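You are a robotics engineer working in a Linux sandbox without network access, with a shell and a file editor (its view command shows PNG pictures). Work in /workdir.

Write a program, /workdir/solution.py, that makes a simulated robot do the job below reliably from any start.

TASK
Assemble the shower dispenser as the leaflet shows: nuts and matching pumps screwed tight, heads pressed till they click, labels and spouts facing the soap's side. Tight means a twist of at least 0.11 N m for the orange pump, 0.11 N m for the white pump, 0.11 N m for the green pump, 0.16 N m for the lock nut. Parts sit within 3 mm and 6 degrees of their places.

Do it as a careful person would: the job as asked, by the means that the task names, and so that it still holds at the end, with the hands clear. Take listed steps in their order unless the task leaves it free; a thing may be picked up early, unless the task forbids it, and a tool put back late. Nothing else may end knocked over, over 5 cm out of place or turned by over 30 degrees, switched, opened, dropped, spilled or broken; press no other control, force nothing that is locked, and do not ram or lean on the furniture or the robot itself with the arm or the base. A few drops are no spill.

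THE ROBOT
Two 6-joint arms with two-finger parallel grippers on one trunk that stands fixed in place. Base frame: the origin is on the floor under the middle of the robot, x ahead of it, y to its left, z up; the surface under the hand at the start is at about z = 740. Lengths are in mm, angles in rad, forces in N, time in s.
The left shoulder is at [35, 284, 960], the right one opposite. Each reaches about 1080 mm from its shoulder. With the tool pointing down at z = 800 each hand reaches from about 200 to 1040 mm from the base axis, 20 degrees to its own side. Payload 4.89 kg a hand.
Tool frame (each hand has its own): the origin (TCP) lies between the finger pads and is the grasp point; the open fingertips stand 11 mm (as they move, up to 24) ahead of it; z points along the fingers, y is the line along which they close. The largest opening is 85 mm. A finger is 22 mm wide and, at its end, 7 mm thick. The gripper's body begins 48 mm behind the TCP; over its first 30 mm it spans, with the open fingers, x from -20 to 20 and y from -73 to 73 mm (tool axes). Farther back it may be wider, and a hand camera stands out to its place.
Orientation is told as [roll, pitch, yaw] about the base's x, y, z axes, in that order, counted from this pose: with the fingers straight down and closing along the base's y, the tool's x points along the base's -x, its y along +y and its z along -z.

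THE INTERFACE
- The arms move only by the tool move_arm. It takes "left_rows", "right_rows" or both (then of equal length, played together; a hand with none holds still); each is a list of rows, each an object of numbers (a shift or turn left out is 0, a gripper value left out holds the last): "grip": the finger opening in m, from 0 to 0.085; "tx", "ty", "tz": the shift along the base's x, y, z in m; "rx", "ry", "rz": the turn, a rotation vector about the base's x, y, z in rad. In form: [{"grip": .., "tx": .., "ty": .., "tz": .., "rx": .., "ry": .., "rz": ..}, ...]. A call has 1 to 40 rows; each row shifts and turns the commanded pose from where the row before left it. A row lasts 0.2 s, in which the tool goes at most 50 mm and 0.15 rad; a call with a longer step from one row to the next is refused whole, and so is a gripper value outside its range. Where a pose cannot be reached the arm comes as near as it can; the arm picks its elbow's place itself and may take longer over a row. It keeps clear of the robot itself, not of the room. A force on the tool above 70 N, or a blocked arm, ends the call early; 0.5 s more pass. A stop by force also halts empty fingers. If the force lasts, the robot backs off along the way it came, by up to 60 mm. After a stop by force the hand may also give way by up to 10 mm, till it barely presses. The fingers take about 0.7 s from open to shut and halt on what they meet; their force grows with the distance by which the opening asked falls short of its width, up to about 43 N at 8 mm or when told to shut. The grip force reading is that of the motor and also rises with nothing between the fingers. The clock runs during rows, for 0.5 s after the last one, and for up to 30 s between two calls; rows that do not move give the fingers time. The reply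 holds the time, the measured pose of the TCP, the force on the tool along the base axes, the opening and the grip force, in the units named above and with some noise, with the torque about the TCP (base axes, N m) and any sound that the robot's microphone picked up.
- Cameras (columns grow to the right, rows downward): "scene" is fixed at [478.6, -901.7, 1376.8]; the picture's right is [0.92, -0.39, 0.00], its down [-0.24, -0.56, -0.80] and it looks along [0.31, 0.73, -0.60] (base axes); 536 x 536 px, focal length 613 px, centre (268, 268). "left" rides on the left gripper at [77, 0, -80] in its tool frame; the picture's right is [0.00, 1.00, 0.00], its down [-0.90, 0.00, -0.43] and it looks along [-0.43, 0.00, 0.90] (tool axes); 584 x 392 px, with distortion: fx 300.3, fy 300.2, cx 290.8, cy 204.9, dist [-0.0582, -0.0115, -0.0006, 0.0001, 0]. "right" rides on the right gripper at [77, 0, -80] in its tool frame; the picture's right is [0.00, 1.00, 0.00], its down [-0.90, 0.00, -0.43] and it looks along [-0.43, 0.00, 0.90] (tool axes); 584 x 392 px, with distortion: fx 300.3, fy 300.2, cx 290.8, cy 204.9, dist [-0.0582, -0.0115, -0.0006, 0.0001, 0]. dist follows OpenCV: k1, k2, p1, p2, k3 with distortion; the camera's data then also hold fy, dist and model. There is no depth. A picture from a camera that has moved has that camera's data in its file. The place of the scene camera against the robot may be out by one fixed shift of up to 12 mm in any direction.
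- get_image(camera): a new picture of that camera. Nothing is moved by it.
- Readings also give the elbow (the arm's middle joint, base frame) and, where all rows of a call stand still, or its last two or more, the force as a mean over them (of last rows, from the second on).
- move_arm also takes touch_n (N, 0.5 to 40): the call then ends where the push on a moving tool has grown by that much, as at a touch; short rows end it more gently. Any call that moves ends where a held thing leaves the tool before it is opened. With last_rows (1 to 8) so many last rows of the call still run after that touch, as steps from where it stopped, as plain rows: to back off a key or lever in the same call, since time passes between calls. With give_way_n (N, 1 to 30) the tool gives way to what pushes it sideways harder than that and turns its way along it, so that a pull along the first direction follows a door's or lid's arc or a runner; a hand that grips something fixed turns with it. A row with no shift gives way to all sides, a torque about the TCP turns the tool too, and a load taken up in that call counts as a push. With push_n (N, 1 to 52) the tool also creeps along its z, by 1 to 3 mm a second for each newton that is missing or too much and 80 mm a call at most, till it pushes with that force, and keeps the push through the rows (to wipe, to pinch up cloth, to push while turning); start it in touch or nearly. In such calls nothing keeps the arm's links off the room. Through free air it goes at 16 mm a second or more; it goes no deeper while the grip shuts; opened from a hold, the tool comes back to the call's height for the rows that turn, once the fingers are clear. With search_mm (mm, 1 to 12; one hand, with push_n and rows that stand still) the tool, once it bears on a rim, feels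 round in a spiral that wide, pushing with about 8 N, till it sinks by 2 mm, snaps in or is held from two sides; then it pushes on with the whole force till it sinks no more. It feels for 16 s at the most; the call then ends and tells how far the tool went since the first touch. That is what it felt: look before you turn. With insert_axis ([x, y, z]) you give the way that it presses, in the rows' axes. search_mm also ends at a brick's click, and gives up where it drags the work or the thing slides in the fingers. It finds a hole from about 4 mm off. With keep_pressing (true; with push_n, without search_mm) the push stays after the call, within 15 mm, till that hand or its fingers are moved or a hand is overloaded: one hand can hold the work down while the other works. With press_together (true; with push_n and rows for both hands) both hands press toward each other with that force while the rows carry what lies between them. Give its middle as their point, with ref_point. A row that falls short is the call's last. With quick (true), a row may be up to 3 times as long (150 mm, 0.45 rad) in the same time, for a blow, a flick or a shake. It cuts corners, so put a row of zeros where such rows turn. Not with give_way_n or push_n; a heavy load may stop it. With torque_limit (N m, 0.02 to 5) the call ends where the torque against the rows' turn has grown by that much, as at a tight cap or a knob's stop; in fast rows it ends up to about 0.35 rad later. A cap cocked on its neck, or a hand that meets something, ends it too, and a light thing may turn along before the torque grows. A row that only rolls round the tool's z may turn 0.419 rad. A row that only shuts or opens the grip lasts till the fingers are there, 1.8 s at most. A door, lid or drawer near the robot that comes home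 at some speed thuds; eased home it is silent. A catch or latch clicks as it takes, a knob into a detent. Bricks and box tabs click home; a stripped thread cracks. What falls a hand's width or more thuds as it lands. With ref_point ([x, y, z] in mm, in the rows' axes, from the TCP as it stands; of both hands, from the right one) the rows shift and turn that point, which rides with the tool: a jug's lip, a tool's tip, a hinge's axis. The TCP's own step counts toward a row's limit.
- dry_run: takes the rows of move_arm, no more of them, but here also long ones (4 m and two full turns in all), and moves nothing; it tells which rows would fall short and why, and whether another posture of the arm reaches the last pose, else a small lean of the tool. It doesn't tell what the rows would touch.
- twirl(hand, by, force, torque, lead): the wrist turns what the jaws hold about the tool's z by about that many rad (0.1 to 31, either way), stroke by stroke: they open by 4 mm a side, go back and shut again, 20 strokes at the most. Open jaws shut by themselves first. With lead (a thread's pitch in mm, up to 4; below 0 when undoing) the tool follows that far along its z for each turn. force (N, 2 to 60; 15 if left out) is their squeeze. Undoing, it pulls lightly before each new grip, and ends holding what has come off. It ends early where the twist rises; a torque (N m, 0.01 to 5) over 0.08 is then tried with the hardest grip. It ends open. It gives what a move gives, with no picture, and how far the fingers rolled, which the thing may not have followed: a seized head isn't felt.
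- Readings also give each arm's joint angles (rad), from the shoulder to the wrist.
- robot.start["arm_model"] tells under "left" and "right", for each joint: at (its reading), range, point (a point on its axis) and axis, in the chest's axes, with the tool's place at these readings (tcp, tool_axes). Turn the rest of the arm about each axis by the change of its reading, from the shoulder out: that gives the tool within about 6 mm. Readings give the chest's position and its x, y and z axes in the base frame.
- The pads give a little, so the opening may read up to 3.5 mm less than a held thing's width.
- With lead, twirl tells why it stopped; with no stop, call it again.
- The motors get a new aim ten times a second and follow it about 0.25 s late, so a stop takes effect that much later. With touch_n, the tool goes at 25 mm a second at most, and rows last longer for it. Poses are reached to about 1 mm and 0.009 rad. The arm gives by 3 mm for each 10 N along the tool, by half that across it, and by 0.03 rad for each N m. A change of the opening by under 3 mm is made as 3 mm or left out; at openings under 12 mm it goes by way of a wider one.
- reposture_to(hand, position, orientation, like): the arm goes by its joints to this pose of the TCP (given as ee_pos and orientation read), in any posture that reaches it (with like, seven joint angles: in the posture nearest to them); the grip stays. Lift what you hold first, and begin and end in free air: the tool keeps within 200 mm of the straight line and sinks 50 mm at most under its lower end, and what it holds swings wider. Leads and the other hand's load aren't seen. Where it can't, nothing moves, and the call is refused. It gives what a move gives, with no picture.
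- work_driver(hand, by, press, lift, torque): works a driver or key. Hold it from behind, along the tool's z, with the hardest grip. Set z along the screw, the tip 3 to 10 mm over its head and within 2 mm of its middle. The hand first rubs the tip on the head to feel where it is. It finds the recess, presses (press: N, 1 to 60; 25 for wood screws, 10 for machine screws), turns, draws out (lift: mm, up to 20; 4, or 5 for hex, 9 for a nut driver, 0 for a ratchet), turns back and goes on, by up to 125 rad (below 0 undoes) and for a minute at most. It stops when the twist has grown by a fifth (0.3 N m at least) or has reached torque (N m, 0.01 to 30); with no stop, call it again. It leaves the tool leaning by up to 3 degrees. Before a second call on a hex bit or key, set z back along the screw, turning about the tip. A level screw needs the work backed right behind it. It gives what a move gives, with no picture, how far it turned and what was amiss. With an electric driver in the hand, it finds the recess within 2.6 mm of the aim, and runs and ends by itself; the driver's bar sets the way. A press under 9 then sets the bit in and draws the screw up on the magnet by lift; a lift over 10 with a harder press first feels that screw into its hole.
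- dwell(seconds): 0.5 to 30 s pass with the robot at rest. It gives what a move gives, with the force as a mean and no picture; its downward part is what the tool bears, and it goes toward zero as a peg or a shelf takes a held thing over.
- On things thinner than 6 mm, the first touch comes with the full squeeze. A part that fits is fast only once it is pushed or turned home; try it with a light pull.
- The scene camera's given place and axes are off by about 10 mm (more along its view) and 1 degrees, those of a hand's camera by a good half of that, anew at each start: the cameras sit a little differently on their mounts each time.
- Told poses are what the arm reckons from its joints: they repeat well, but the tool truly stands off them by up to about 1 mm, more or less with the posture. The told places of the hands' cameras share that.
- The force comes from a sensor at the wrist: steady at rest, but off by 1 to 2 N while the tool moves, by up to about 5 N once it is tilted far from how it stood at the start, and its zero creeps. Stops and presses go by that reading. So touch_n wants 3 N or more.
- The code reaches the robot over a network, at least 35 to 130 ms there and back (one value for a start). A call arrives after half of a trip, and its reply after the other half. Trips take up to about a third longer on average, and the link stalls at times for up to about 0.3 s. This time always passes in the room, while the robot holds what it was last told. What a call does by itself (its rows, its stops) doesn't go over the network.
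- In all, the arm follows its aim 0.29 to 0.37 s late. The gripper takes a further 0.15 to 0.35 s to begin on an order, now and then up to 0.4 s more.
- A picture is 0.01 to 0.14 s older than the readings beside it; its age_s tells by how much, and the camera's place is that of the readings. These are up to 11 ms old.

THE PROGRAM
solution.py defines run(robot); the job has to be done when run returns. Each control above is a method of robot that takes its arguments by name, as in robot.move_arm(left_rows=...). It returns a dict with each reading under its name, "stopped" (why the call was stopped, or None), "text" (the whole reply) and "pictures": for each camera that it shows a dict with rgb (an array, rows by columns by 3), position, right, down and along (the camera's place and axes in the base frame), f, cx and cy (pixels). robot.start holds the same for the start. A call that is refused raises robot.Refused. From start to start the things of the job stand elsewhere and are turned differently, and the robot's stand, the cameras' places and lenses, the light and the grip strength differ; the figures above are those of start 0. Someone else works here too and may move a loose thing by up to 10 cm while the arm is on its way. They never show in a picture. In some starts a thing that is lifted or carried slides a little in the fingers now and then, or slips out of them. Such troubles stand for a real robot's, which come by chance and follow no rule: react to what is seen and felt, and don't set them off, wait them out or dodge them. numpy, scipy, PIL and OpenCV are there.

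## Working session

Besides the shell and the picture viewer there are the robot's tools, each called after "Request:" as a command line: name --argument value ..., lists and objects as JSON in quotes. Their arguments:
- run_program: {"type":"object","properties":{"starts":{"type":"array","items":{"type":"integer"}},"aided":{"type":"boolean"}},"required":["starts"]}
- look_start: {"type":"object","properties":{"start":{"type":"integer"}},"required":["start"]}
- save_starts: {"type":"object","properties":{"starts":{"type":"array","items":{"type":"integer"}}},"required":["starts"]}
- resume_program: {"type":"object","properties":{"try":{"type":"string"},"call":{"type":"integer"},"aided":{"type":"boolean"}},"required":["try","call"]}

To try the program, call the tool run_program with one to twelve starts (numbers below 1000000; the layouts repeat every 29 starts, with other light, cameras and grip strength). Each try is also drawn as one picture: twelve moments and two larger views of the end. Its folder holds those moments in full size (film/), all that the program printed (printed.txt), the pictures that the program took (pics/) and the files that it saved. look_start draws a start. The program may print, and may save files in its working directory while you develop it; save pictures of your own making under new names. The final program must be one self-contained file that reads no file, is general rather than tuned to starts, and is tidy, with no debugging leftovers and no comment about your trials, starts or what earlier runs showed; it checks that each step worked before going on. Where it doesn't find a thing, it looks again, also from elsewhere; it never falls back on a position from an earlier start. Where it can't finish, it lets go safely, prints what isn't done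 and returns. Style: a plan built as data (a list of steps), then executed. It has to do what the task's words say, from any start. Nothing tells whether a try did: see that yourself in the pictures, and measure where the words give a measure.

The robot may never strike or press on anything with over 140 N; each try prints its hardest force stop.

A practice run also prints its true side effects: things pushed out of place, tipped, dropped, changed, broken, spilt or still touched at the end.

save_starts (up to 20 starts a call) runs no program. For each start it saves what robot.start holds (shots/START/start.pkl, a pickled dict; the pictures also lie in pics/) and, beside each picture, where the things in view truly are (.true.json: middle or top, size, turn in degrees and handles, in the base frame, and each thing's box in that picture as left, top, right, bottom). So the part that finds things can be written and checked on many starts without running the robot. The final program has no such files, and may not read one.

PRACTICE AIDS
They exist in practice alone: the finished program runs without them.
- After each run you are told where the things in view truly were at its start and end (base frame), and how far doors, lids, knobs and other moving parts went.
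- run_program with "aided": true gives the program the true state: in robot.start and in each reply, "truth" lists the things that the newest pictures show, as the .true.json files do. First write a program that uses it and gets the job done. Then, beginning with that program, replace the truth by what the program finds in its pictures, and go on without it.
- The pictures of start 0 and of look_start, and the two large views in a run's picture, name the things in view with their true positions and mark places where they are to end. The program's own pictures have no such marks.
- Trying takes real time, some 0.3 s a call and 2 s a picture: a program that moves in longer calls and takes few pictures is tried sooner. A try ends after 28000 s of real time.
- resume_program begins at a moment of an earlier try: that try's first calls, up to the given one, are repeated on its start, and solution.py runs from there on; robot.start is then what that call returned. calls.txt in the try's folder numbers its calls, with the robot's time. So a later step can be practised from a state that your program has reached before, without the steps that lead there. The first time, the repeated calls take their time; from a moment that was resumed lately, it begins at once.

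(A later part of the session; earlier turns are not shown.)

```bash
cd /workdir; cat src/h_hand.py src/i_plan.py
```

```text
# ---------------------------------------------------------------- the hands

CAMERA = np.array([77.0, 0.0, -80.0])  # in the tool frame


def gripper_spheres(opening):
    """Spheres (x, y, z, radius) in the tool frame that cover fingers, knuckles, body and camera."""
    inner, tip = opening / 2, fingertip(opening)
    half = [(x * (0.85 if z < 5 else 1), inner + 3.5, tip - z, 3.6)
            for x in (-7.5, -2.5, 2.5, 7.5) for z in (3.6, 8.5, 15, 22, 29, 36)]
    half += [(0, inner + 7, tip - 14, 7), (0, inner + 8, tip - 24, 8), (0, inner + 10, tip - 34, 10),
             (0, inner + 14, tip - 46, 17), (0, 45 + inner / 4, -64, 23), (0, 26, -68, 23), (0, 44, -90, 25)]
    middle = [(0, 0, -69, 22), (0, 0, -105, 44), (0, 0, -135, 44), (-42, 0, -104, 27), (-42, 0, -128, 27),
              (85, 0, -92, 30), (58, 0, -112, 20)]
    return np.array(half + [(x, -y, z, r) for x, y, z, r in half] + middle)


class Link:
    """The robot, with the newest value of each of its readings."""

    def __init__(self, robot):
        self.robot, self.readings = robot, dict(robot.start)

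    def call(self, control, **arguments):
        try:
            reply = getattr(self.robot, control)(**arguments)
        except self.robot.Refused as refusal:
            raise Failed(f"{control} was refused: {refusal}") from refusal
        self.readings.update(reply)
        return reply


class Load:
    """A thing in the fingers."""

    def __init__(self, thing, grasp, hold, view):
        self.thing, self.grasp = thing, grasp
        self.origin = thing.pose if thing.seat is None else None  # where it lay on the table
        self.hold = self.first_hold = hold  # its pose in the tool frame
        self.first_seen = self.seen(view, hold)[0]
        self.slid = False

    def seen(self, view, guess):
        """The pose in the tool frame at which the thing shows, and how well."""
        kind, frame = self.thing.kind, view.tool @ shift(z=fingertip(view.opening) - 6)
        pose, share = fit_edges(kind.shape, view.tool @ guess, [view], (2, 0.3, 2, 0.005, 0.05, kind.swivel), (), frame)
        return inverse(view.tool) @ pose, share

    def follow(self, view):
        """Notes a slide in the fingers, by comparing the thing with how it showed at first."""
        guess = view.tool @ self.hold @ inverse(self.first_hold) @ self.first_seen
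        fits = {sag: self.seen(view, inverse(view.tool) @ shift(z=-sag) @ guess) for sag in range(0, 25, 6)}
        seen, share = fits[max(fits, key=lambda sag: fits[sag][1] - 0.15 * bool(sag))]
        apart = edges_apart(view, self.thing.kind.shape, view.tool @ self.first_seen, view.tool @ seen)
        self.slid = apart > 1.0 or share < 0.45
        note("  seen", self.thing.kind.name, (seen - self.first_seen)[:3, 3].round(2), rotation_between(self.first_seen, seen).round(3), round(share, 2), "apart", round(apart, 2), "SLID" * bool(self.slid))
        self.hold = seen @ inverse(self.first_seen) @ self.first_hold if self.slid else self.first_hold


class Hand:
    def __init__(self, link, name):
        self.link, self.name = link, name
        self.side = 1 if name == "left" else -1
        self.arm = Kinematics(link.readings["arm_model"][name], np.array(link.readings["chest position"]))
        self.mount = np.eye(4)  # the error of the camera's told place on the hand
        self.aim = self.pose  # the commanded pose, from which rows count
        self.load = None
        self.snags = []  # poses at which the arm met something

    @property
    def pose(self):
        pose = shift(*self.link.readings[self.name + "_ee_pos"])
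        angles = self.link.readings[self.name + "_orientation"]
        pose[:3, :3] = Rotation.from_euler("xyz", angles).as_matrix() @ DOWN[:3, :3]
        return pose

    @property
    def opening(self):
        return float(np.clip(self.link.readings[self.name + "_gripper_width"], 0, 86))

    @property
    def force(self):
        return np.array(self.link.readings[self.name + "_wrist_force"])

    def spheres(self, poses, opening):
        """Spheres that cover hand and arm at each of these poses, and which poses are within reach."""
        poses = np.asarray(poses).reshape(-1, 4, 4)
        joints, fine = self.arm.joints(poses)
        centres, radii = self.arm.bulk(joints)
        arm = np.concatenate([centres, np.broadcast_to(radii[:, None] + 8, (*centres.shape[:2], 1))], 2)
        return np.concatenate([carry_spheres(poses, gripper_spheres(opening)), arm], 1), fine

    def rows(self, rows, **options):
        """Plays these rows and returns the last reply, which tells if they were stopped."""
        for first in range(0, len(rows), 40):
            reply = self.link.call("move_arm", **{self.name + "_rows": rows[first:first + 40]}, **options)
            if reply["stopped"]:
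                break
        astray = distance(self.aim, self.pose) > 3 or np.linalg.norm(rotation_between(self.aim, self.pose)) > 0.03
        if reply["stopped"] or astray:
            self.aim = self.pose
        return reply

    def follow(self, poses, grip=None, rest=2, **options):
        """Goes through these poses, a row each, and stays for `rest` rows."""
        rows = []
        for pose in poses:
            step = np.r_[(pose - self.aim)[:3, 3] / 1000, rotation_between(self.aim, pose)]
            rows.append(dict(zip(("tx", "ty", "tz", "rx", "ry", "rz"), step.tolist())))
            self.aim = pose
        rows += [{"tz": 0.0}] * rest
        if grip is not None:
            rows[0] = {**rows[0], "grip": grip / 1000}
        return self.rows(rows, **options)

    def move(self, poses, grip=None, rest=2):
        """Goes through these poses in free air."""
        reply = self.follow(poses, grip, rest)
        if reply["stopped"]:
            self.snags.append(self.pose)
            raise Failed(reply["stopped"])
        self.aim = between(self.aim, self.pose, 0.3)

    def feel(self, goal, force, step=5.0):
        """Goes straight toward the goal till something pushes back with that force. Tells if something did."""
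        start = self.aim
        reply = self.follow(line(start, goal, step), rest=0, touch_n=force)
        if reply["stopped"] and "row's line" in reply["stopped"]:
            way = (goal - start)[:3, 3]
            self.aim = between(start, goal, (self.pose - start)[:3, 3] @ way / (way @ way))
        note("feel", reply["stopped"] and reply["stopped"][:60], (self.pose - goal)[:3, 3].round(2), self.force)
        return bool(reply["stopped"])

    def search(self, force, width):
        """Feels round for an opening below the held thing and presses it in."""
        reply = self.rows([{"tz": 0.0}] * 3, push_n=force, search_mm=width, insert_axis=[0, 0, -1])
        note("search", [v for k, v in reply.items() if "first touch" in k], (reply["stopped"] or "")[30:70], self.force)
        self.aim = self.pose

    def twirl(self, by, torque, lead):
        """Screws what is between the fingers down. Returns why that stopped early, or None."""
        reply = self.link.call("twirl", hand=self.name, by=by, force=15, torque=torque, lead=lead)
        self.aim = self.pose
        return reply["stopped"]

    def roll(self, angle, torque):
        """Rolls the tool till it meets this torque."""
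        self.follow(line(self.aim, self.aim @ turn(z=angle), angle=0.02), torque_limit=torque)

    def grip(self, opening):
        return self.rows([{"grip": min(opening, OPEN) / 1000}])

    def click(self):
        """Pushes harder and harder, unless the fingers slide. Tells if something snapped in."""
        start = self.pose
        for force in (15, 25, 35, 45, 52):
            heard = str(self.rows([{"tz": 0.0}] * 4, push_n=force).get("heard"))
            note("push", force, self.pose[:3, 3], round(distance(start, self.pose), 1), self.force, heard)
            self.aim = self.pose
            if "snap" in heard or distance(start, self.pose) > 7:
                break
        return "snap" in heard

    def look(self):
        """A new view. A thing in the fingers is measured in it and then masked out."""
        picture = self.link.call("get_image", camera=self.name)["pictures"][self.name]
        view = View(picture, self.pose, self.opening, self.mount)
        if self.load:
            self.load.follow(view)
            view.free &= ~view.cover(self.load.thing.kind.shape.solids, view.tool @ self.load.hold)
        return view


# ---------------------------------------------------------------- choosing paths and grasps

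STANDOFF = 65.0  # from how far the fingers go straight at a thing
RISE = 25.0  # how far a thing is lifted straight up


def route(world, hand, goal, opening=0.0, room=-1.0):
    """The lowest clear path to the goal: up, across and down. None if there is none, or too little room there."""
    start, arm, load = hand.aim, hand.arm, hand.load

    def gaps(poses):
        spheres, fine = hand.spheres(poses, max(opening, hand.opening))
        if load:
            spheres = np.concatenate([spheres, carry_spheres(poses @ load.hold, load.thing.kind.shape.spheres)], 1)
        return np.where(fine, np.minimum(world.gaps(spheres), heights(spheres)), -np.inf)

    def climb(pose, level):
        return [arm.within_reach(step) for step in line(pose, shift(z=max(level - pose[2, 3], 0)) @ pose, 15)]

    ends = gaps(np.array([arm.within_reach(start), goal]))
    if ends[1] < room:
        return None
    least_up, least_down = np.minimum(ends - 1, 3)
    sideways = [turn(z=angle)[:3, 0] * 50 for angle in np.radians(range(0, 360, 45))]
    for aside in [np.zeros(3), -50 * start[:3, 2], *sideways]:
        out = line(start, shift(*aside) @ start, 10) if aside.any() else [arm.within_reach(start)]
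        for rise in (0, 30, 60, 90, 120, 160, 200, 260):
            level = min(start[2, 3], goal[2, 3]) + rise
            up, down = out + climb(out[-1], level), [goal] + climb(goal, level)
            across = arm.sweep(up[-1], down[-1])
            if (gaps(np.array(up[-1:] + across)).min() > 18 and gaps(np.array(up)).min() > least_up
                    and gaps(np.array(down)).min() > least_down):
                return up + up[-1:] + across + down[::-1]
    return None


def tool_pose(x, y, z, yaw=0.0, pitch=0.0):
    return shift(x, y, z) @ turn(z=yaw) @ turn(y=pitch) @ DOWN


def vantages(world, point, outward):
    """Poses of the tool from which its camera sees the point on a face that looks this way, the best first."""
    found = []
    for away, yaw, pitch in itertools.product((210, 290), np.radians(range(0, 360, 30)), (-0.3, 0, 0.3, 0.6)):
        camera = tool_pose(*point, yaw, pitch) @ shift(*-away * unit([-0.35, 0, 0.94]))
        facing = unit(camera[:3, 3] - point) @ outward
        if facing > 0.3 and unhidden(camera[:3, 3], np.array([point]), world.bodies())[0]:
            found.append((away / 500 + abs(facing - 0.65), camera @ shift(*-CAMERA)))
    return [pose for _, pose in sorted(found, key=lambda pair: pair[0])]


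@dataclass(eq=False)
class Way:
    """Which hand takes a thing how, and to which pose."""
    hand: Hand
    grasp: Grasp
    goal: np.ndarray


def possible(costs):
    return bool(np.isfinite(costs).any())


def cheapest(hands, thing, costs, poses):
    """The way that costs least, or None."""
    pose, hand, grasp = np.unravel_index(costs.argmin(), costs.shape)
    return Way(hands[hand], thing.kind.grasps[grasp], poses[pose]) if possible(costs) else None


def tilts_of(poses):
    return np.arccos(np.clip(-poses[..., 2, 2], -1, 1))


def alike(kind, pose):
    return np.array([pose @ turn(z=2 * np.pi * step / kind.turns) for step in range(kind.turns)])


def grasp_costs(world, hands, thing, poses, rise, least_room, most_tilt, wanted=True):
    """What it costs to hold the thing, by pose, hand and grasp; infinite where it can't be done.

    The hand needs room to come straight at the thing, to close or open, and to rise with it.
    """
    grasps = thing.kind.grasps
    tools = np.array(poses)[:, None] @ np.array([grasp.pose for grasp in grasps])
    widths = np.array([grasp.width for grasp in grasps])
    costs = np.full((len(poses), len(hands), len(grasps)), np.inf)
    wanted = np.broadcast_to(wanted, costs.shape)
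    for (number, hand), sample in itertools.product(enumerate(hands), {g.width: g for g in grasps}.values()):
        chosen = wanted[:, number] & (widths == sample.width) & (tilts_of(tools) < most_tilt)
        chosen &= abs(tools[..., 2, 1]) < 0.3
        room = np.full(chosen.shape, np.inf)
        stations = [(shift(z=up) @ tools, sample.width) for up in (0, rise, rise / 2)]
        stations += [(tools @ shift(z=-back), sample.wide) for back in np.linspace(0, STANDOFF, 4)]
        for station, opening in stations:
            if chosen.any():
                spheres, fine = hand.spheres(station[chosen], opening)
                fine &= heights(spheres) > 1.2
                gaps = np.full(len(fine), -1.0)
                gaps[fine] = world.gaps(spheres[fine], thing)
                room[chosen] = np.minimum(room[chosen], gaps)
                chosen &= room > least_room
        roll = hand.arm.joints(tools[chosen])[0][:, 5]
        costs[:, number][chosen] = tilts_of(tools[chosen]) ** 2 + 0.01 * roll ** 2 + 2 / (0.5 + room[chosen])
    for number, hand in enumerate(hands):
        for snag in hand.snags:
            apart = np.linalg.norm((tools - snag)[..., :3, 2:], axis=-2)
            costs[:, number] += 5 * (apart < (0.15, 150)).all(-1)
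    return costs + [grasp.cost for grasp in grasps]


def taking_costs(world, hands, thing):
    """The costs of taking the thing from where it lies. Nothing may lie over it."""
    lifted = np.array([shift(z=up) @ thing.pose for up in np.linspace(0, RISE, 6)])
    gaps = world.gaps(carry_spheres(lifted, thing.kind.shape.spheres), thing)
    free = thing.seat is not None or gaps.min() > min(gaps[0] - 2.5, 3)
    return grasp_costs(world, hands, thing, [thing.pose], RISE, 0.3, 1.1, free)


def seating_costs(world, hands, thing, seat):
    """The costs of setting the thing on each of the poses that are as good as this seat."""
    kind = thing.kind
    poses = shift(z=kind.perch + kind.drop) @ alike(kind, seat)
    return grasp_costs(world, hands, thing, poses, kind.entry, 0.3, kind.lean, [grasp.seats for grasp in kind.grasps])


def upright_way(world, hands, thing):
    """The best way to hold a mounted thing along its axis."""
    poses = alike(thing.kind, thing.pose)
    return cheapest(hands, thing, grasp_costs(world, hands, thing, poses, 0, 0.3, 0.02), poses)


def free_spots(world, hands, thing):
    """Places on the table with room round them, those first that both hands reach with ease."""
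    hull = ConvexHull(world.table)
    axes = [np.arange(low, high, 20) for low, high in zip(hull.min_bound, hull.max_bound)]
    spots = np.stack(np.meshgrid(*axes), -1).reshape(-1, 2)
    spots = spots[(spots @ hull.equations[:, :2].T + hull.equations[:, 2]).max(1) < -25]
    radius = thing.kind.shape.high[1] + 20
    room = world.gaps(np.array([[(x, y, TABLE + z, radius) for z in (10, 60)] for x, y in spots]), thing)
    reach = np.max([np.linalg.norm(spots - hand.arm.base[:2], axis=1) for hand in hands], 0)
    chosen = []
    for spot in spots[room > 0][np.argsort((reach - 4 * room)[room > 0])]:
        if all(np.linalg.norm(spot - other) > 35 for other in chosen):
            chosen.append(spot)
    return chosen[:30]


def stopover(world, hands, thing, taking, onward=None):
    """A way to a free spot on the table from which the thing can be taken on.

    `taking` and `onward` are the costs of each hand and grasp before and after the stopover.
    """
    kind = thing.kind
    rest = kind.rests[-1 if kind.name == "bar" else 0]
    onward = np.zeros(taking.shape) if onward is None else onward
    for spot in free_spots(world, hands, thing) if possible(taking) else ():
        poses = np.array([shift(*spot, TABLE) @ turn(z=np.radians(yaw)) @ rest for yaw in range(0, 360, 30)])
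        clear = world.gaps(carry_spheres(poses, kind.shape.spheres), thing) > 15
        wanted = clear[:, None, None] & (np.isfinite(taking) | np.isfinite(onward))
        halting = grasp_costs(world, hands, thing, poses, RISE, 4, 1.1, wanted)
        way = cheapest(hands, thing, taking + halting + (halting + onward).min((1, 2), keepdims=True), poses)
        if way:
            return way
    return None


def fewest(things, enough):
    """The first smallest set of up to two of these things that is enough, or None."""
    sets = (group for size in range(3) for group in itertools.combinations(things, size))
    return next((list(group) for group in sets if enough(group)), None)


def hinderers(world, thing, point, costs):
    """The loose things round the point that have to go for the costs to be finite; None if that won't help."""
    near = sorted((other for other in world.loose() if other is not thing and np.linalg.norm(other.middle - point) < 200),
                  key=lambda other: np.linalg.norm(other.middle - point))
    if not possible(costs(world.changed(without=near))):
        return None
    return fewest(near, lambda group: possible(costs(world.changed(without=group))))
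```

```bash
cd /workdir; cat src/k_job.py
```

```text
# ---------------------------------------------------------------- moving and looking

def note(*words):
    pass


# Poses from which a hand looks over its half of the table: x, y outward from that half's middle, z, yaw, pitch.
TOUR = ((700, 200, 1040, 0, 0), (820, 180, 1040, 0, -0.15), (720, 0, 1040, 0.8, 0), (620, 0, 1000, 0, -0.35),
        (740, 0, 1060, 0, 0.3), (700, -200, 1040, 0, 0), (800, -200, 1040, -0.3, -0.15), (720, 0, 1040, -0.8, 0),
        (780, 0, 1010, -1.7, 0), (880, -200, 1040, -2.45, 0), (900, -20, 1040, -2.45, 0), (900, 170, 1040, -2.45, 0))
HALVES = {"left": 150.0, "right": -360.0}
LABELLED = 0.65  # the evidence above which a side bears the label


class Lookout:
    """Moves the hands about and keeps track of where things are."""

    def __init__(self, robot):
        link = Link(robot)
        self.hands = [Hand(link, name) for name in HANDS]
        self.world = World([Thing(KINDS[name]) for name in INVENTORY])
        self.tours = 0

    def park(self, hand):
        goal = tool_pose(430, hand.side * 560, 1120)
        if distance(hand.pose, goal) > 20:
            path = route(self.world, hand, goal)
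            if not path:
                raise Failed("the hand has no way back")
            hand.move(path)

    def visit(self, hand, goals, opening=None, room=8.0):
        """Goes to the first of these poses to which there is a clear path. Tells if there was one."""
        for goal in goals:
            path = route(self.world, hand, goal, opening or 0.0, room)
            if path:
                self.park(self.hands[hand is self.hands[0]])
                hand.move(path, opening)
                return True
        return False

    def travel(self, hand, goal, opening=None):
        if not self.visit(hand, [goal], opening, room=-1.0):
            raise Failed("there is no clear path")

    def look_down(self, hand, point, near, opening=None):
        """A view from straight above the point, the hand turned as in the pose `near`; none if it can't get there."""
        if hand.load and hand.load.thing.kind.labelled and tilts_of(near) > 0.3:
            return []  # an open bottle stays upright
        heading = np.arctan2(near[1, 1], near[0, 1]) - np.pi / 2
        over = tool_pose(*point, heading) @ shift(x=-CAMERA[0])
        goals = [hand.arm.within_reach(shift(z=up) @ over) for up in (80, 120, 160, 200)]
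        return [hand.look()] if self.visit(hand, goals, opening) else []

    def look_at(self, hands, point, outward):
        """A view of a point on a face that looks this way; none if none of these hands gets there."""
        poses = vantages(self.world, point, outward)
        return next(([hand.look()] for hand in hands if self.visit(hand, poses)), [])

    def tour(self):
        """Views of the whole table, each time from other places. The first tour calibrates the cameras."""
        views, swing = [], np.sin(2.0 * self.tours)
        for hand in self.hands[::-1]:
            own = []
            for x, y, z, yaw, pitch in TOUR:
                pose = tool_pose(x, HALVES[hand.name] + hand.side * y + 60 * swing, z, hand.side * yaw + 0.3 * swing, pitch)
                if self.visit(hand, [hand.arm.within_reach(shift(z=up) @ pose) for up in (0, 50)], OPEN):
                    own.append(hand.look())
            if not self.tours:
                hand.mount = calibrate(own)
                for view in own:
                    view.remount(hand.mount)
            wood = table_colour(own)
            for view in own:
                view.wood = wood
            views += own
        self.tours += 1
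        return views

    def survey(self):
        """Looks over the table, and finds what is lost or no longer where it was."""
        world, views = self.world, self.tour()
        for thing in [thing for thing in world.placed() if thing.seat is None and thing.kind.name in INVENTORY]:
            others = world.bodies(thing)
            pose, share = thing.kind.fit(thing.pose, nearest(views, thing.middle, others), 2.0, others)
            note("verify", thing.kind.name, (pose - thing.pose)[:3, 3].round(1), round(share, 2))
            world.place(thing, pose if share > thing.kind.clear - 0.1 else None)
        lost = [thing for thing in world.things if thing.pose is None and thing.seat is None]
        self.find(lost, views)
        if any(thing.pose is None for thing in lost):
            views += self.tour()
            self.find(lost, views)
        for thing in lost:
            note("found", thing.kind.name, thing.pose is not None and (thing.pose[:3, 3].round(1), round(np.degrees(yaw_of(thing.pose)))))
            if thing.kind.labelled and thing.pose is not None:
                self.find_label(thing, views)

    def find(self, lost, views):
        world = self.world
        finder = Finder(views, world)
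        finder.find([thing for thing in lost if thing.kind.name in ("rack", "bar")])
        if world.rack.pose is None:
            return
        if not world.table:
            world.wall, world.side = finder.bounds()
            world.things += [Thing(KINDS["bar rest"], shift(*bar.pose[:2, 3], TABLE) @ turn(z=yaw_of(bar.pose)))
                             for bar in world.named("bar") if bar.pose is not None]
        finder.find(lost)
        finder.find(lost, fallen=True)
        world.table = world.table or [thing.pose[:2, 3] for thing in world.placed()]

    def find_label(self, bottle, views):
        """Turns the bottle's frame so that its label is toward -y."""
        bodies = self.world.bodies(bottle)
        evidence = label_evidence(bottle, views, bodies)
        for side in np.flatnonzero(np.isnan(evidence)):
            if np.isnan(evidence).sum() > 1 and not (evidence > LABELLED).any():
                face = bottle.pose @ turn(z=side * np.pi / 2)
                views = views + self.look_at(self.hands[::-1], carry(face, (0, -25, 50)), -face[:3, 1])
                evidence = label_evidence(bottle, views, bodies)
        note("label", bottle.kind.name, evidence.round(2))
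        bottle.pose = bottle.pose @ turn(z=np.nan_to_num(evidence, nan=LABELLED).argmax() * np.pi / 2)

    def measure(self, thing, views, reach=4.0):
        """Fits the thing to these close views. It must be there in the newest one that would show it."""
        kind, others = thing.kind, self.world.bodies(thing)
        views = [view for view in views if in_sight(view, trace(view, kind.shape, thing.pose)[0], others).sum() > 30]
        if views:
            pose = kind.fit(thing.pose, views, reach, others)[0]
            share = kind.fit(pose, views[-1:], 0.5, others)[1]
            note("measure", kind.name, len(views), (pose - thing.pose)[:3, 3].round(2), rotation_between(thing.pose, pose).round(3), round(share, 2))
            if share < kind.clear - 0.25:
                raise Failed(f"the {kind.name} is not where it was")
            self.world.place(thing, pose)


# ---------------------------------------------------------------- taking things and setting them down

class Handler(Lookout):
    """Takes things from the table and puts them back."""

    pull = 0  # how far the rack is about to be drawn toward the robot

    def close_in(self, thing, hand, grasp):
        """Shuts the fingers on the thing. Returns the tool's pose that was meant."""
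        views = self.look_down(hand, thing.top, thing.pose @ grasp.pose, grasp.wide)
        self.travel(hand, thing.pose @ grasp.pose @ shift(z=-STANDOFF), grasp.wide)
        self.measure(thing if thing.seat is None else self.world.rack, views + [hand.look()])
        goal = thing.pose @ grasp.pose
        hand.move(line(hand.aim, goal @ shift(z=-STANDOFF / 2)))
        if hand.feel(goal, 8) and distance(hand.pose, goal) > 2.5:
            raise Failed(f"the fingers met something on their way round the {thing.kind.name}")
        hand.grip(grasp.width - 10)
        note("gripped", thing.kind.name, hand.opening, hand.force, (inverse(goal) @ hand.pose)[:3, 3].round(2))
        if hand.opening < grasp.width - 5:
            thing.pose = thing.seat = None
        if abs(hand.opening - grasp.width + 1) > 4:
            raise Failed(f"the fingers missed the {thing.kind.name}")
        return goal

    def take(self, thing, way):
        hand, grasp = way.hand, way.grasp
        note("take", thing.kind.name, hand.name, "tilts", tilts_of(thing.pose @ grasp.pose).round(2), tilts_of(way.goal @ grasp.pose).round(2), "width", grasp.width, "to", way.goal[:3, 3].round())
        off = inverse(self.close_in(thing, hand, grasp)) @ hand.pose
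        hold = inverse(grasp.pose @ shift(x=off[0, 3], z=off[2, 3]) @ turn(y=off[0, 2]))
        hand.load = Load(thing, grasp, hold, hand.look())
        rise = RISE if thing.seat is None else thing.kind.entry
        thing.pose = thing.seat = None
        hand.move([hand.arm.within_reach(pose) for pose in line(hand.aim, shift(z=rise) @ hand.aim, 8)], rest=0)

    def withdraw(self, hand, opening):
        """Opens the fingers and draws them straight back."""
        hand.load = None
        hand.grip(opening)
        hand.move([hand.arm.within_reach(pose) for pose in line(hand.aim, hand.aim @ shift(z=-STANDOFF), 15)])

    def set_down(self, hand, pose):
        load = hand.load
        self.travel(hand, hand.arm.within_reach(shift(z=RISE) @ pose @ inverse(load.hold)))
        hand.look()
        hand.move(line(hand.aim, shift(z=RISE - 5) @ pose @ inverse(load.hold)))
        sag = max((pose @ inverse(load.hold) - pose @ inverse(load.first_hold))[2, 3], 0)
        hand.feel(shift(z=-3 - sag) @ pose @ inverse(load.hold), 4, 3)
        load.thing.pose = pose
        self.withdraw(hand, load.grasp.loose)

    def clear(self, things, depth=0):
        """Sets these things aside."""
        if things is None or depth > 2:
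            raise Failed("there is no room for the hand")
        for thing in things:
            self.set_aside(thing, self.free(thing, depth + 1))

    def free(self, thing, depth=0):
        """The costs of taking the thing, once what hinders that has been set aside."""
        def costs(world):
            return taking_costs(world, self.hands, thing)

        self.clear(hinderers(self.world, thing, thing.middle, costs), depth)
        return costs(self.world)

    def way_aside(self, thing, taking, onward=None):
        way = stopover(self.world.changed(more=self.foreseen(self.pull)), self.hands, thing, taking, onward)
        if way is None:
            raise Failed(f"there is no place to set the {thing.kind.name} down")
        return way

    def set_aside(self, thing, taking, onward=None):
        way = self.way_aside(thing, taking, onward)
        self.take(thing, way)
        self.set_down(way.hand, way.goal)

    def put_back(self, hand):
        """Sets what the hand holds down where it lay, or, if that has been tried, on a free spot."""
        load = hand.load
        pose, load.origin = load.origin, None
        if pose is None:
            held = [[other is hand and grasp is load.grasp for grasp in load.thing.kind.grasps] for other in self.hands]
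            pose = self.way_aside(load.thing, np.where(held, 0, np.inf)).goal
        self.set_down(hand, pose)

    def foreseen(self, pull):
        """The rack along its way if it is drawn this far, and then the plan's parts as they will stand."""
        rack = self.world.rack
        way = line(rack.pose, shift(x=-pull) @ rack.pose)
        return ([Thing(rack.kind, pose, shift()) for pose in way]
                + [Thing(KINDS[step.part], way[-1] @ step.seat, step.seat) for step in PLAN if step.action != "draw"])

    def fetch(self, name, seat):
        """Takes a part of this name so that it can be seated, by way of a stopover if need be."""
        world, hands = self.world, self.hands
        for _ in range(4):
            askew = world.at(name, seat)
            parts = [askew] if askew else [thing for thing in world.loose() if thing.kind.name == name]
            if not parts or world.rack.pose is None:
                raise Failed(f"no {name} or no rack is in sight")
            goal = world.rack.pose @ seat

            def seating(world):
                return seating_costs(world, hands, parts[0], goal)

            self.clear(hinderers(world, parts[0], goal[:3, 3], seating))
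            onward = seating(world.changed(without=parts))
            takings = {thing: taking_costs(world, hands, thing) for thing in parts}
            thing = min(parts, key=lambda part: ((takings[part] + onward).min(), takings[part].min()))
            taking = self.free(thing)
            way = cheapest(hands, thing, taking + seating_costs(world, hands, thing, goal), alike(thing.kind, goal))
            if way:
                self.take(thing, way)
                return way
            self.set_aside(thing, taking, onward.min(0))
        raise Failed(f"the {name} can't be taken to its seat")

    def empty_hands(self):
        """Puts back what the hands hold, and draws them out from between the things."""
        for hand in self.hands:
            load = hand.load
            if load and hand.opening > load.grasp.width - 5:
                self.put_back(hand)
            elif load or hand.pose[2, 3] < TABLE + TALLEST + FAR:
                self.withdraw(hand, hand.opening + 8)


# ---------------------------------------------------------------- the plan

@dataclass(eq=False)
class Step:
    action: str  # a method of Job
    part: str
    seat: np.ndarray  # the part's pose in the rack's frame when the step is done
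    lead: float = 0.0  # of its thread
    torque: float = 0.0
    play: float = 4.0  # how far to the side the part may show; all but the soap are guided by their seats

    def __str__(self):
        return f"{self.action} the {self.part} at x = {self.seat[0, 3]:.0f} mm of the rack"


POCKETS = tuple(zip(COLOURS, (-PITCH, 0.0, PITCH)))
PLAN = (*(Step("lay", colour + " bottle", shift(x, 0, FLOOR)) for colour, x in POCKETS),
        Step("lay", "bar", shift(0, 0, FLOOR + SHOULDER)),
        Step("draw", "white bottle", shift(0, 0, FLOOR)),
        *(Step("screw", "nut", shift(x, 0, NUT_SEAT), lead=1.0, torque=0.22) for x in (-POST, POST)),
        *(Step("screw", colour + " pump", shift(x, 0, PUMP_SEAT), lead=3.6, torque=0.16) for colour, x in POCKETS),
        *(Step("press", "head", shift(x, 0, HEAD_SEAT)) for _, x in POCKETS),
        Step("lay", "dish", shift(0, TRAY, FLOOR)),
        Step("lay", "soap", shift(0, TRAY, SOAP_SEAT), play=2.2))
ATTEMPTS = 8
MOST_PULL = 98  # how far the rack may be drawn toward the robot
SLACK = 5  # how far the hand goes before the rack follows


class Job(Handler):
    """Carries out the plan's steps."""

    def make_room(self):
        """Sets aside what lies in the rack's way, and what the growing dispenser would hem in."""
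        world, hands = self.world, self.hands
        if world.rack.pose is None:
            raise Failed("the rack is not in sight")
        foreseen = self.foreseen(self.pull)
        for thing in world.loose():
            last = max(number for number, part in enumerate(foreseen) if part.kind is thing.kind)
            bare = world.changed(without=world.loose(), more=[thing])
            swept = self.pull and World(foreseen).gaps(carry_spheres(thing.pose, thing.kind.shape.spheres))[0] < 6
            hemmed = not possible(taking_costs(bare.changed(more=foreseen[:last]), hands, thing))
            if swept or hemmed and possible(taking_costs(bare, hands, thing)):
                self.set_aside(thing, self.free(thing))

    def buildable(self, pull):
        """Whether a hand gets to every open seat if the rack is drawn this far."""
        world = self.world
        built = world.changed(without=[thing for thing in world.things if thing.kind.grasps or thing is world.rack])
        for part in self.foreseen(pull):
            if part.kind.grasps and not world.at(part.kind.name, part.seat):
                if not possible(seating_costs(built, self.hands, part, part.pose)):
                    return False
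            built.things.append(part)
        return True

    def draw(self, step):
        """If some seats are out of reach, draws the rack toward the robot by a part that stands in it."""
        world = self.world
        self.pull = next((pull for pull in range(0, MOST_PULL, 7) if self.buildable(pull - 7)), 0)
        note("pull", self.pull)
        if self.pull:
            self.make_room()
            thing = world.at(step.part, step.seat)
            way = cheapest(self.hands, thing, grasp_costs(world, self.hands, thing, [thing.pose], 0, 0.3, 0.6), [thing.pose])
            if way is None:
                raise Failed("the rack can't be drawn nearer")
            start = self.close_in(thing, way.hand, way.grasp)
            way.hand.move(line(start, shift(x=-self.pull - SLACK) @ start, 4))
            world.place(world.rack, shift(x=-self.pull) @ world.rack.pose)
            self.pull = 0
            self.withdraw(way.hand, way.grasp.loose)
            self.measure(world.rack, [way.hand.look()])
            self.make_room()

    def bring(self, step):
        """Holds the step's part over its seat; one that slid on the way is taken anew. Returns way and views."""
        kind = KINDS[step.part]
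        for regrips in range(3, -1, -1):
            way = self.fetch(step.part, step.seat)
            hand, load = way.hand, way.hand.load
            views = self.look_down(hand, way.goal[:3, 3] + UP * 10, way.goal @ inverse(load.hold))
            if not (load.slid and regrips):
                self.travel(hand, hand.arm.within_reach(shift(z=kind.perch + kind.entry) @ way.goal @ inverse(load.hold)))
                views.append(hand.look())
            if not (load.slid and regrips):
                return way, views
            self.put_back(hand)

    def insert(self, step):
        """Sets the step's part on its seat, or on its thread or stem. Returns the way; the fingers still hold it."""
        world, kind = self.world, KINDS[step.part]
        way, views = self.bring(step)
        hand, load, seat = way.hand, way.hand.load, inverse(world.rack.pose) @ way.goal
        self.measure(world.rack, views, 2.0)
        home = world.rack.pose @ seat
        if kind.mate:
            home, share = fit_edges(kind.mate, home, views, (1, 1, 0, 0, 0, 0))
            note("mate", (home - world.rack.pose @ seat)[:3, 3].round(2), round(share, 2))
        goal, before = home @ inverse(load.hold), np.inf
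        above = shift(z=kind.perch + kind.entry) @ goal
        hand.move(line(hand.aim, above, 10))
        while True:
            hand.feel(shift(z=goal[2, 3] - 3 - hand.aim[2, 3]) @ hand.aim, 4, 3)
            note("lowered", (hand.pose - goal)[:3, 3].round(2))
            height = hand.pose[2, 3] - goal[2, 3]
            if height < kind.perch + max(kind.drop, 3):
                world.mount(load.thing, shift(z=np.clip(height, 0, kind.perch)) @ inverse(world.rack.pose) @ home)
                hand.load = None
                return way
            if height > before - 2:
                hand.move(line(hand.aim, shift(z=above[2, 3] - hand.aim[2, 3]) @ hand.aim, 10))
                raise Failed(f"the {step.part} does not go in")
            before = height
            hand.search(8, 3)

    def hold_upright(self, step):
        """Gets the step's part onto its thread or stem, and the fingers round it from straight above."""
        world = self.world
        if not world.at(step.part, step.seat):
            way = self.insert(step)
            if tilts_of(way.hand.pose) < 0.03:
                return way
            self.withdraw(way.hand, way.grasp.loose)
        thing = world.at(step.part, step.seat)
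        way = upright_way(world, self.hands, thing)
        if way is None:
            raise Failed(f"the {step.part} can't be gripped from above")
        world.mount(thing, inverse(world.rack.pose) @ way.goal)
        self.close_in(thing, way.hand, way.grasp)
        way.hand.feel(shift(z=-9) @ way.hand.aim, 4, 2)
        return way

    def inspect(self, step, way):
        """Lets go of the step's part and checks, also from the front, that it sits on its seat."""
        world, hand, kind = self.world, way.hand, KINDS[step.part]
        thing, rack = world.at(step.part, step.seat), world.rack
        self.withdraw(hand, way.grasp.loose)
        front = carry(rack.pose @ step.seat, (0, kind.shape.low[1] - 3, kind.shape.high[2]))
        views = [hand.look()] + self.look_at([hand], front, -rack.pose[:3, 1])
        self.measure(rack, views, 2.0)
        spread, others = (1.5, 1.5, 2.5, 0.01, 0.01, max(0.05, 2 * kind.swivel) * (kind.turns < 3)), world.bodies(thing)
        home = shift(z=step.seat[2, 3] - thing.seat[2, 3]) @ thing.pose
        pose, share = max((fit_edges(kind.shape, shift(z=up) @ home, views, spread, others) for up in {0, kind.perch}),
                          key=lambda fit: fit[1])
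        world.mount(thing, inverse(rack.pose) @ shift(*pose[:3, 3]) @ turn(z=yaw_of(pose)))
        note("inspect", step.part, len(views), (thing.seat - step.seat)[:3, 3].round(2), rotation_between(home, pose).round(3), round(share, 2))
        if share < kind.clear - 0.3:
            thing.pose = thing.seat = None
            raise Failed(f"the {step.part} is not on its seat")
        if kind.labelled and label_evidence(thing, views, others)[0] < LABELLED / 2:
            self.find_label(thing, views)
            world.mount(thing, inverse(rack.pose) @ thing.pose)
        x, y, z = (thing.seat - step.seat)[:3, 3]
        askew = wrap(kind.turns * yaw_of(thing.seat)) / kind.turns if kind.turns < 3 else 0
        if np.hypot(x, y) > step.play or abs(z) > 3.3 or abs(askew) > 0.085:
            raise Failed(f"the {step.part} does not sit right")

    def lay(self, step):
        self.inspect(step, self.insert(step))

    def screw(self, step):
        way = self.hold_upright(step)
        hand, home = way.hand, (self.world.rack.pose @ step.seat @ way.grasp.pose)[2, 3]
        for _ in range(6):
            left = (hand.pose[2, 3] - home) / step.lead * 2 * np.pi
            stopped = hand.twirl(float(np.clip(left + 2, 6, 31)), step.torque, step.lead * bool(left > -2))
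            note("twirled", round(hand.pose[2, 3] - home, 2))
            if stopped:
                break
        self.inspect(step, way)
        if "torque" not in str(stopped):
            raise Failed(f"the {step.part} is not screwed tight")

    def press(self, step):
        way = self.hold_upright(step)
        hand, askew = way.hand, yaw_of(self.world.at(step.part, step.seat).seat)
        if abs(askew) > 0.03:
            hand.roll(askew, 0.05)
        above = shift(z=20) @ hand.pose
        if not hand.click():
            self.withdraw(hand, way.grasp.loose)
            hand.grip(0)
            hand.move(line(hand.aim, above, 10))
            hand.feel(shift(z=-20) @ above, 4, 2)
            hand.click()
        self.inspect(step, way)

    def attempt(self, action, *arguments):
        """Does this, and after a mishap looks round and does it again."""
        for number in range(ATTEMPTS):
            try:
                if number:
                    self.empty_hands()
                    self.survey()
                return action(*arguments)
            except Failed as failure:
                print(f"Mishap: {failure}")
        raise Failed("too many mishaps")

    def leave(self):
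        """Lets go of everything and takes the hands out of the way."""
        for action in (self.empty_hands, *(partial(self.park, hand) for hand in self.hands)):
            try:
                action()
            except Failed as failure:
                print(f"Mishap: {failure}")


def run(robot):
    job, steps = Job(robot), list(PLAN)
    try:
        job.survey()
        job.attempt(job.make_room)
        while steps:
            job.attempt(getattr(job, steps[0].action), steps[0])
            steps.pop(0)
    except Failed as failure:
        print(f"Giving up ({failure}). Not done: {'; '.join(map(str, steps))}")
    job.leave()
```

```bash
cd /workdir; cat src/b_kin.py; cat dev/log.py dev/offline.py dev/x12.py dev/show.py dev/lg.sh; cat dev/dry.py
```

```text
# ---------------------------------------------------------------- the arms' kinematics

class Kinematics:
    """One arm with its elbow up. Its joints: heading, shoulder, elbow, pitch, swing, roll."""

    def __init__(self, model, chest):
        points = np.array(model["point"]) + chest
        lateral = unit(model["axis"][1])
        self.base = points[0]
        self.offset = (points[5] - points[0]) @ lateral
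        self.upper_offset = (points[1] - points[0]) @ lateral
        self.fore_offset = (points[3] - points[0]) @ lateral
        self.upper = np.linalg.norm(np.cross(points[3] - points[1], lateral))
        self.fore = np.linalg.norm(np.cross(points[4] - points[3], lateral))
        wrist = np.array(model["axis"][5])
        self.link = abs((points[6] - points[5]) @ wrist)
        self.hand = np.linalg.norm(np.cross(np.array(model["tcp"]) + chest - points[5], wrist))
        self.roll_limit = model["range"][6][1] - 0.08

    def joints(self, poses):
        """Joint angles for a stack of tool poses, and which poses are well within reach."""
        poses = np.asarray(poses).reshape(-1, 4, 4)
        along = poses[:, :3, 2]
        wrist = poses[:, :3, 3] - self.hand * along - self.base
        radius = np.sqrt(np.maximum(wrist[:, 0] ** 2 + wrist[:, 1] ** 2 - self.offset ** 2, 1.0))
        heading = np.arctan2(wrist[:, 1], wrist[:, 0]) - np.arctan2(self.offset, radius)
        forward, lateral = self._plane(heading)
        link = unit(np.cross(along, lateral))
        pitch = np.arctan2(link[:, 2], (link * forward).sum(1))
        swing = np.arcsin(np.clip((along * lateral).sum(1), -1, 1))
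        out, up = radius - self.link * np.cos(pitch), wrist[:, 2] - self.link * np.sin(pitch)
        cosine = (out ** 2 + up ** 2 - self.upper ** 2 - self.fore ** 2) / (2 * self.upper * self.fore)
        elbow = np.arccos(np.clip(cosine, -1, 1))
        shoulder = np.arctan2(out, up) - np.arctan2(self.fore * np.sin(elbow),
                                                    self.upper + self.fore * np.cos(elbow))
        roll = np.arctan2((poses[:, :3, 1] * link).sum(1), -(poses[:, :3, 0] * link).sum(1))
        fine = ((elbow > 0.22) & (elbow < 2.65) & (abs(swing) < 1.15) & (abs(roll) < self.roll_limit)
                & (pitch > -1.0) & (pitch < 1.5))
        return np.stack([heading, shoulder, elbow, pitch, swing, roll], 1), fine

    def poses(self, joints):
        return self._chain(joints)[0]

    def within_reach(self, pose):
        """The pose, rolled back and drawn toward the arm's base as far as it takes."""
        roll = self.joints(pose)[0][0, 5]
        pose = pose @ turn(z=np.clip(roll, 0.02 - self.roll_limit, self.roll_limit - 0.02) - roll)
        inward = unit((self.base - pose[:3, 3]) * (1, 1, 0))
        tries = [shift(*inward * step) @ pose for step in range(0, 200, 4)]
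        return tries[self.joints(tries)[1].argmax()]

    def sweep(self, start, end):
        """Poses from start (left out) to end, a row apart, along which all joints turn evenly."""
        ends = self.joints([start, end])[0]
        path = self.poses(np.linspace(*ends, 41))
        moves = np.linalg.norm(np.diff(path[:, :3, 3], axis=0), axis=1)
        turns = [np.linalg.norm(rotation_between(a, b)) for a, b in zip(path, path[1:])]
        count = int(np.ceil(40 * max(moves.max() / 40, max(turns) / 0.135)))
        return list(self.poses(np.linspace(*ends, max(count, 1) + 1))[1:-1]) + [end]

    def bulk(self, joints):
        """Spheres that cover the arm from shoulder to flange: centres per posture, and radii."""
        _, ends = self._chain(joints)
        centres, radii = [], []
        for start, end, radius, count in ends:
            for share in np.linspace(0, 1, count):
                centres.append(start + (end - start) * share)
                radii.append(radius)
        return np.stack(centres, 1), np.array(radii)

    @staticmethod
    def _plane(heading):
        cos, sin, zero = np.cos(heading), np.sin(heading), np.zeros_like(heading)
        return np.stack([cos, sin, zero], 1), np.stack([-sin, cos, zero], 1)

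    def _chain(self, joints):
        heading, shoulder, elbow, pitch, swing, roll = np.asarray(joints).reshape(-1, 6).T
        forward, lateral = self._plane(heading)

        def sloped(angle):
            return forward * np.sin(angle)[:, None] + UP * np.cos(angle)[:, None]

        knee = self.base + self.upper * sloped(shoulder)
        tip = knee + self.fore * sloped(shoulder + elbow)
        link = sloped(np.pi / 2 - pitch)
        wrist = tip + self.offset * lateral + self.link * link
        along = np.cross(lateral, link) * np.cos(swing)[:, None] + lateral * np.sin(swing)[:, None]
        side = np.cross(link, along)
        poses = np.tile(np.eye(4), (len(heading), 1, 1))
        poses[:, :3, 1] = side * np.cos(roll)[:, None] + link * np.sin(roll)[:, None]
        poses[:, :3, 2] = along
        poses[:, :3, 0] = np.cross(poses[:, :3, 1], along)
        poses[:, :3, 3] = wrist + self.hand * along
        inward = np.sign(self.offset) * lateral
        upper, fore, outer = (lateral * o for o in (self.upper_offset, self.fore_offset, self.offset))
        return poses, [(self.base + upper, knee + upper, 62, 7), (knee + fore, tip + fore, 48, 8),
                       (tip + fore - 25 * inward, tip + outer, 46, 4),
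                       (tip + outer - 25 * link, wrist, 46, 4), (wrist - 25 * along, wrist + 100 * along, 45, 5)]

import pickle,time,os
np.set_printoptions(suppress=True,linewidth=200,precision=2,legacy='1.25')
RESUME=None
_S={'n':0}
def note(*w): print(f"[{_S['n']} {_S['job'].hands[0].link.readings['time_s']:.0f}s]",*w,flush=True)
_call=Link.call
def call(self,control,**a):
    _S['n']+=1
    r=_call(self,control,**a)
    if control not in('move_arm','get_image') or r.get('heard') or (r.get('stopped') and 'touch_n' not in a):
        h=a.get('hand') or [k for k in a if k.endswith('_rows')][0][:-5]
        note(control,{k:v for k,v in a.items() if not k.endswith('_rows')},'->',r[h+'_ee_pos'],r[h+'_orientation'],r[h+'_gripper_width'],{k:r[k] for k in ('heard','fingers rolled','strokes','stopped') if r.get(k)})
    if control=='get_image': self.pic=r['pictures'][a['camera']]
    return r
Link.call=call
_look=Hand.look
def look(self):
    v=_look(self);p=dict(self.link.pic);p['rgb']=cv2.imencode('.png',p['rgb'])[1]
    th=[(t.kind.name,t.pose) for t in _S['job'].world.placed()]+([(self.load.thing.kind.name,self.pose@self.load.hold)] if self.load else [])
    pickle.dump(dict(pic=p,tool=self.pose,opening=self.opening,mount=self.mount,hand=self.name,things=th),open(f"v{_S['n']:04d}.pkl",'wb'))
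    return v
Hand.look=look
_init=Lookout.__init__
def init(self,robot):
    global PLAN_FROM
    _S['job']=self
    if RESUME:
        st=pickle.load(open(RESUME,'rb'));robot.start.setdefault('arm_model',st['model']);_S['n']=st['n']
    _init(self,robot)
    if RESUME:
        self.world=World([Thing(KINDS[n],p,s) for n,p,s in st['things']],st['table'],st['wall'],st['side']);self.tours=st['tours'];_S['skip']=st['done']
        for h,m in zip(self.hands,st['mounts']): h.mount=m
        real=self.survey
        def once(): self.survey=real
        self.survey=once
Lookout.__init__=init
_attempt=Job.attempt
def attempt(self,action,*a):
    _S['done']=_S.get('done',0)+1
    if _S['done']<=_S.get('skip',0): return
    W=self.world
    pickle.dump(dict(things=[(t.kind.name,t.pose,t.seat) for t in W.things],mounts=[h.mount for h in self.hands],wall=W.wall,side=W.side,table=W.table,tours=self.tours,n=_S['n'],done=_S['done']-1,model=self.hands[0].link.readings['arm_model']),open(f"s{_S['n']:04d}.pkl",'wb'))
    note('=====',action.__name__,*a)
    return _attempt(self,action,*a)
Job.attempt=attempt
_run=run
def run(robot):
    import contextlib,sys
    class T:
        def write(s,x):
            f.write(x);f.flush()
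            if x.startswith(('Mishap','Giving','Not ','Done')): out.write(f"[{_S['n']}] {x}\n")
        def flush(s): pass
    out=sys.stdout;f=open('log.txt','w');t0=time.time()
    with contextlib.redirect_stdout(T()): _run(robot)
    print(f"calls {_S['n']}, real {time.time()-t0:.0f}s, cpu {time.process_time():.0f}s")
exec(open('/workdir/dev/common.py').read());exec(src(*'abcdefghijklm'))
exec(open('/workdir/dev/ortho.py').read());exec(open('/workdir/dev/truth.py').read())
np.set_printoptions(suppress=True,linewidth=170,precision=2)
class Rb:
    def __init__(s,n=0): s.start=pickle.load(open(f'/workdir/shots/{n}/start.pkl','rb'))
def survey_data(run):
    d=pickle.load(open(run+'/data.pkl','rb'));V=[]
    cache=run+'/mounts.pkl';M=pickle.load(open(cache,'rb')) if os.path.exists(cache) else {}
    for h in HANDS:
        ss=[s for s in d['store'] if s['hand']==h]
        vs=[View({**s['pic'],'rgb':cv2.imdecode(s['pic']['rgb'],1)},s['tool'],s['opening'],np.eye(4)) for s in ss]
        if h not in M: M[h]=calibrate(vs)
        for v in vs: v.remount(M[h]);v.hand=h
        w=table_colour(vs)
        for v in vs: v.wood=w
        V+=vs
    pickle.dump(M,open(cache,'wb'))
    T=d['things'];return V,list(T.values() if isinstance(T,dict) else T)
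def saved_world(run):
    st=pickle.load(open(run+'/world.pkl','rb'))
    W=World([Thing(KINDS[k],p,s) for k,p,s in st['things']],st['table'],st['wall'])
    b=W.named('bar')[0];W.things.append(Thing(KINDS['bar rest'],shift(*b.pose[:2,3],TABLE)@turn(z=yaw_of(b.pose))))
    return W
def R(x): return glob.glob(f'/workdir/runs/{x}*')[0]
def lv(run,n):
    d=pickle.load(open(f'{run}/v{int(n):04d}.pkl','rb'));v=View({**d['pic'],'rgb':cv2.imdecode(d['pic']['rgb'],1)},d['tool'],d['opening'],d['mount']);v.d=d
    v.items=[(KINDS[k].shape,p) for k,p in d['things']];v.names=[k for k,p in d['things']]
    return v
def state(run,n):
    st=pickle.load(open(f'{R(run)}/s{n:04d}.pkl','rb'));rb=Rb();rb.start['arm_model']=st['model'];J=Job(rb)
    J.world=World([Thing(KINDS[k],p,s) for k,p,s in st['things']],st['table'],st['wall'],st['side']);return J
exec(open('/workdir/dev/offline.py').read())
def tour_views(run,hand):
    vs=[]
    for f in sorted(glob.glob(run+'/v00*.pkl'))[:24]:
        d=pickle.load(open(f,'rb'))
        if d['hand']==hand and not d['things']: vs.append(lv(run,int(f[-8:-4])))
    return vs
if __name__=='__main__':
  ims=[]
  for r,h in (('027_start184','left'),('027_start184','right'),('026_start166','left')):
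    vs=tour_views(R(r),h)
    camera=vs[0].tool@np.mean([inverse(v.tool)@v.told for v in vs],0)
    pts,px,nr=finger_marks(vs,camera)
    m=calibrate(vs)
    off=((vs[0].project(pts,camera@m)-px)*nr).sum(1)
    print(r,h,len(vs),m[:3,3],off.reshape(-1,9).mean(1),[v.opening for v in vs][:3])
    first,second,a,b=matched_rays(vs);print(len(first))
    im=np.sort([v.smooth for v in vs],0)[-3:].mean(0).astype(np.uint8)[:,:,::-1]
    im=cv2.resize(im,None,fx=3,fy=3,interpolation=cv2.INTER_CUBIC)
    for p in px: cv2.circle(im,tuple(((p+.5)*3-.5).round().astype(int)),1,(0,0,255),-1)
    ims.append(im[700:1100,200:1550])
  cv2.imwrite('/workdir/pics/m.png',np.vstack(ims))
exec(open('/workdir/dev/offline.py').read())
run=R(sys.argv[1]);ims=[];k=float(os.environ.get('K',1.6))
for n in sys.argv[2:]:
    raw=n.endswith('r');v=lv(run,n.rstrip('r'))
    im=cv2.resize(v.rgb[::-1,::-1,::-1],None,fx=k,fy=k,interpolation=cv2.INTER_CUBIC) if raw or not v.items else overlay(v,v.items,k,crop=False)
    im=np.ascontiguousarray(im);cv2.putText(im,n,(5,20),0,0.7,(0,0,255),2);ims.append(im)
sheet(ims)
#!/bin/bash
# usage: lg.sh run from to  (call numbers)
f=$(ls -d /workdir/runs/$1* | head -1)/log.txt
awk -v a=$2 -v b=$3 '{ if (match($0,/^\[[0-9]+/)) n=substr($0,2,RLENGTH-1)+0; if (n>=a && n<=b) print }' $f | grep -v "${4:-guess\|verify}" | sed -e "s/stopped in row \([0-9]*\) ([a-z]* hand): the force on the tool change.\?.\?/touch\1/" -e "s/array//; s/  */ /g" | cut -c1-${W:-170}
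exec(open('/workdir/dev/offline.py').read())
LOG=[]
def note(*w):
    if os.environ.get('V'): print(*w)
    if w[0]=='take': LOG.append(f"{w[1].replace('orange','o').replace('white','w').replace('green','g').replace(' bottle','B').replace(' pump','P')}:{w[2][0]}")
    if w[0]=='pull' and w[1]: LOG.append(f'PULL{w[1]}')
def setpose(h,P):
    h.link.readings[h.name+'_ee_pos']=P[:3,3].copy();h.link.readings[h.name+'_orientation']=Rotation.from_matrix(P[:3,:3]@DOWN[:3,:3].T).as_euler('xyz')
def rows(self,rows,**o):
    for r in rows:
        assert np.linalg.norm([r.get(k,0) for k in('tx','ty','tz')])<0.05 and np.linalg.norm([r.get(k,0) for k in('rx','ry','rz')])<0.15,r
        if 'grip' in r: self.link.readings[self.name+'_gripper_width']=r['grip']*1000+(10 if len(rows)==1 and sys._getframe(2).f_code.co_name=='close_in' else 0)
    if not self.arm.joints(self.aim)[1][0]: LOG.append('UNREACH')
    setpose(self,self.aim);return {'stopped':None,'heard':'snap'}
Hand.rows=rows
Hand.look=lambda s:None
Load.seen=lambda s,v,g:(g,1.0)
Lookout.measure=lambda *a:None
fit_edges=lambda s,p,*a:(p,1.0)
label_evidence=lambda *a:np.ones(4)
def twirl(self,*a):
    P=[self.aim@turn(z=t) for t in np.arange(0,6.28,0.2)];th=[t for t in job.world.placed() if t.seat is not None or t is job.world.rack]
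    g=job.world.gaps(self.spheres(P,self.opening+8)[0],*th).min()
    if g<10: LOG.append(f'TWIRL{g:.0f}')
    return "torque"
Hand.twirl=twirl
_la=Lookout.look_at
def la(s,*a):
    r=_la(s,*a)
    if not r: LOG.append('NOVIEW')
    return r
Lookout.look_at=la
for r in sys.argv[1:]:
    t0=time.time();run_=R(r);n=int(run_.split('start')[-1])%29;job=Job(Rb(n));job.world=saved_world(run_);job.world.side=job.world.rack.pose[1,3]-533;LOG.clear()
    try:
        job.make_room();LOG.append('|')
        for step in PLAN: getattr(job,step.action)(step)
        for h in job.hands: job.park(h)
    except Failed as f:
        LOG.append(f'FAILED {f}')
        if os.environ.get('V'): raise
    print(n,f'{time.time()-t0:.0f}s',' '.join(LOG),flush=True)
```

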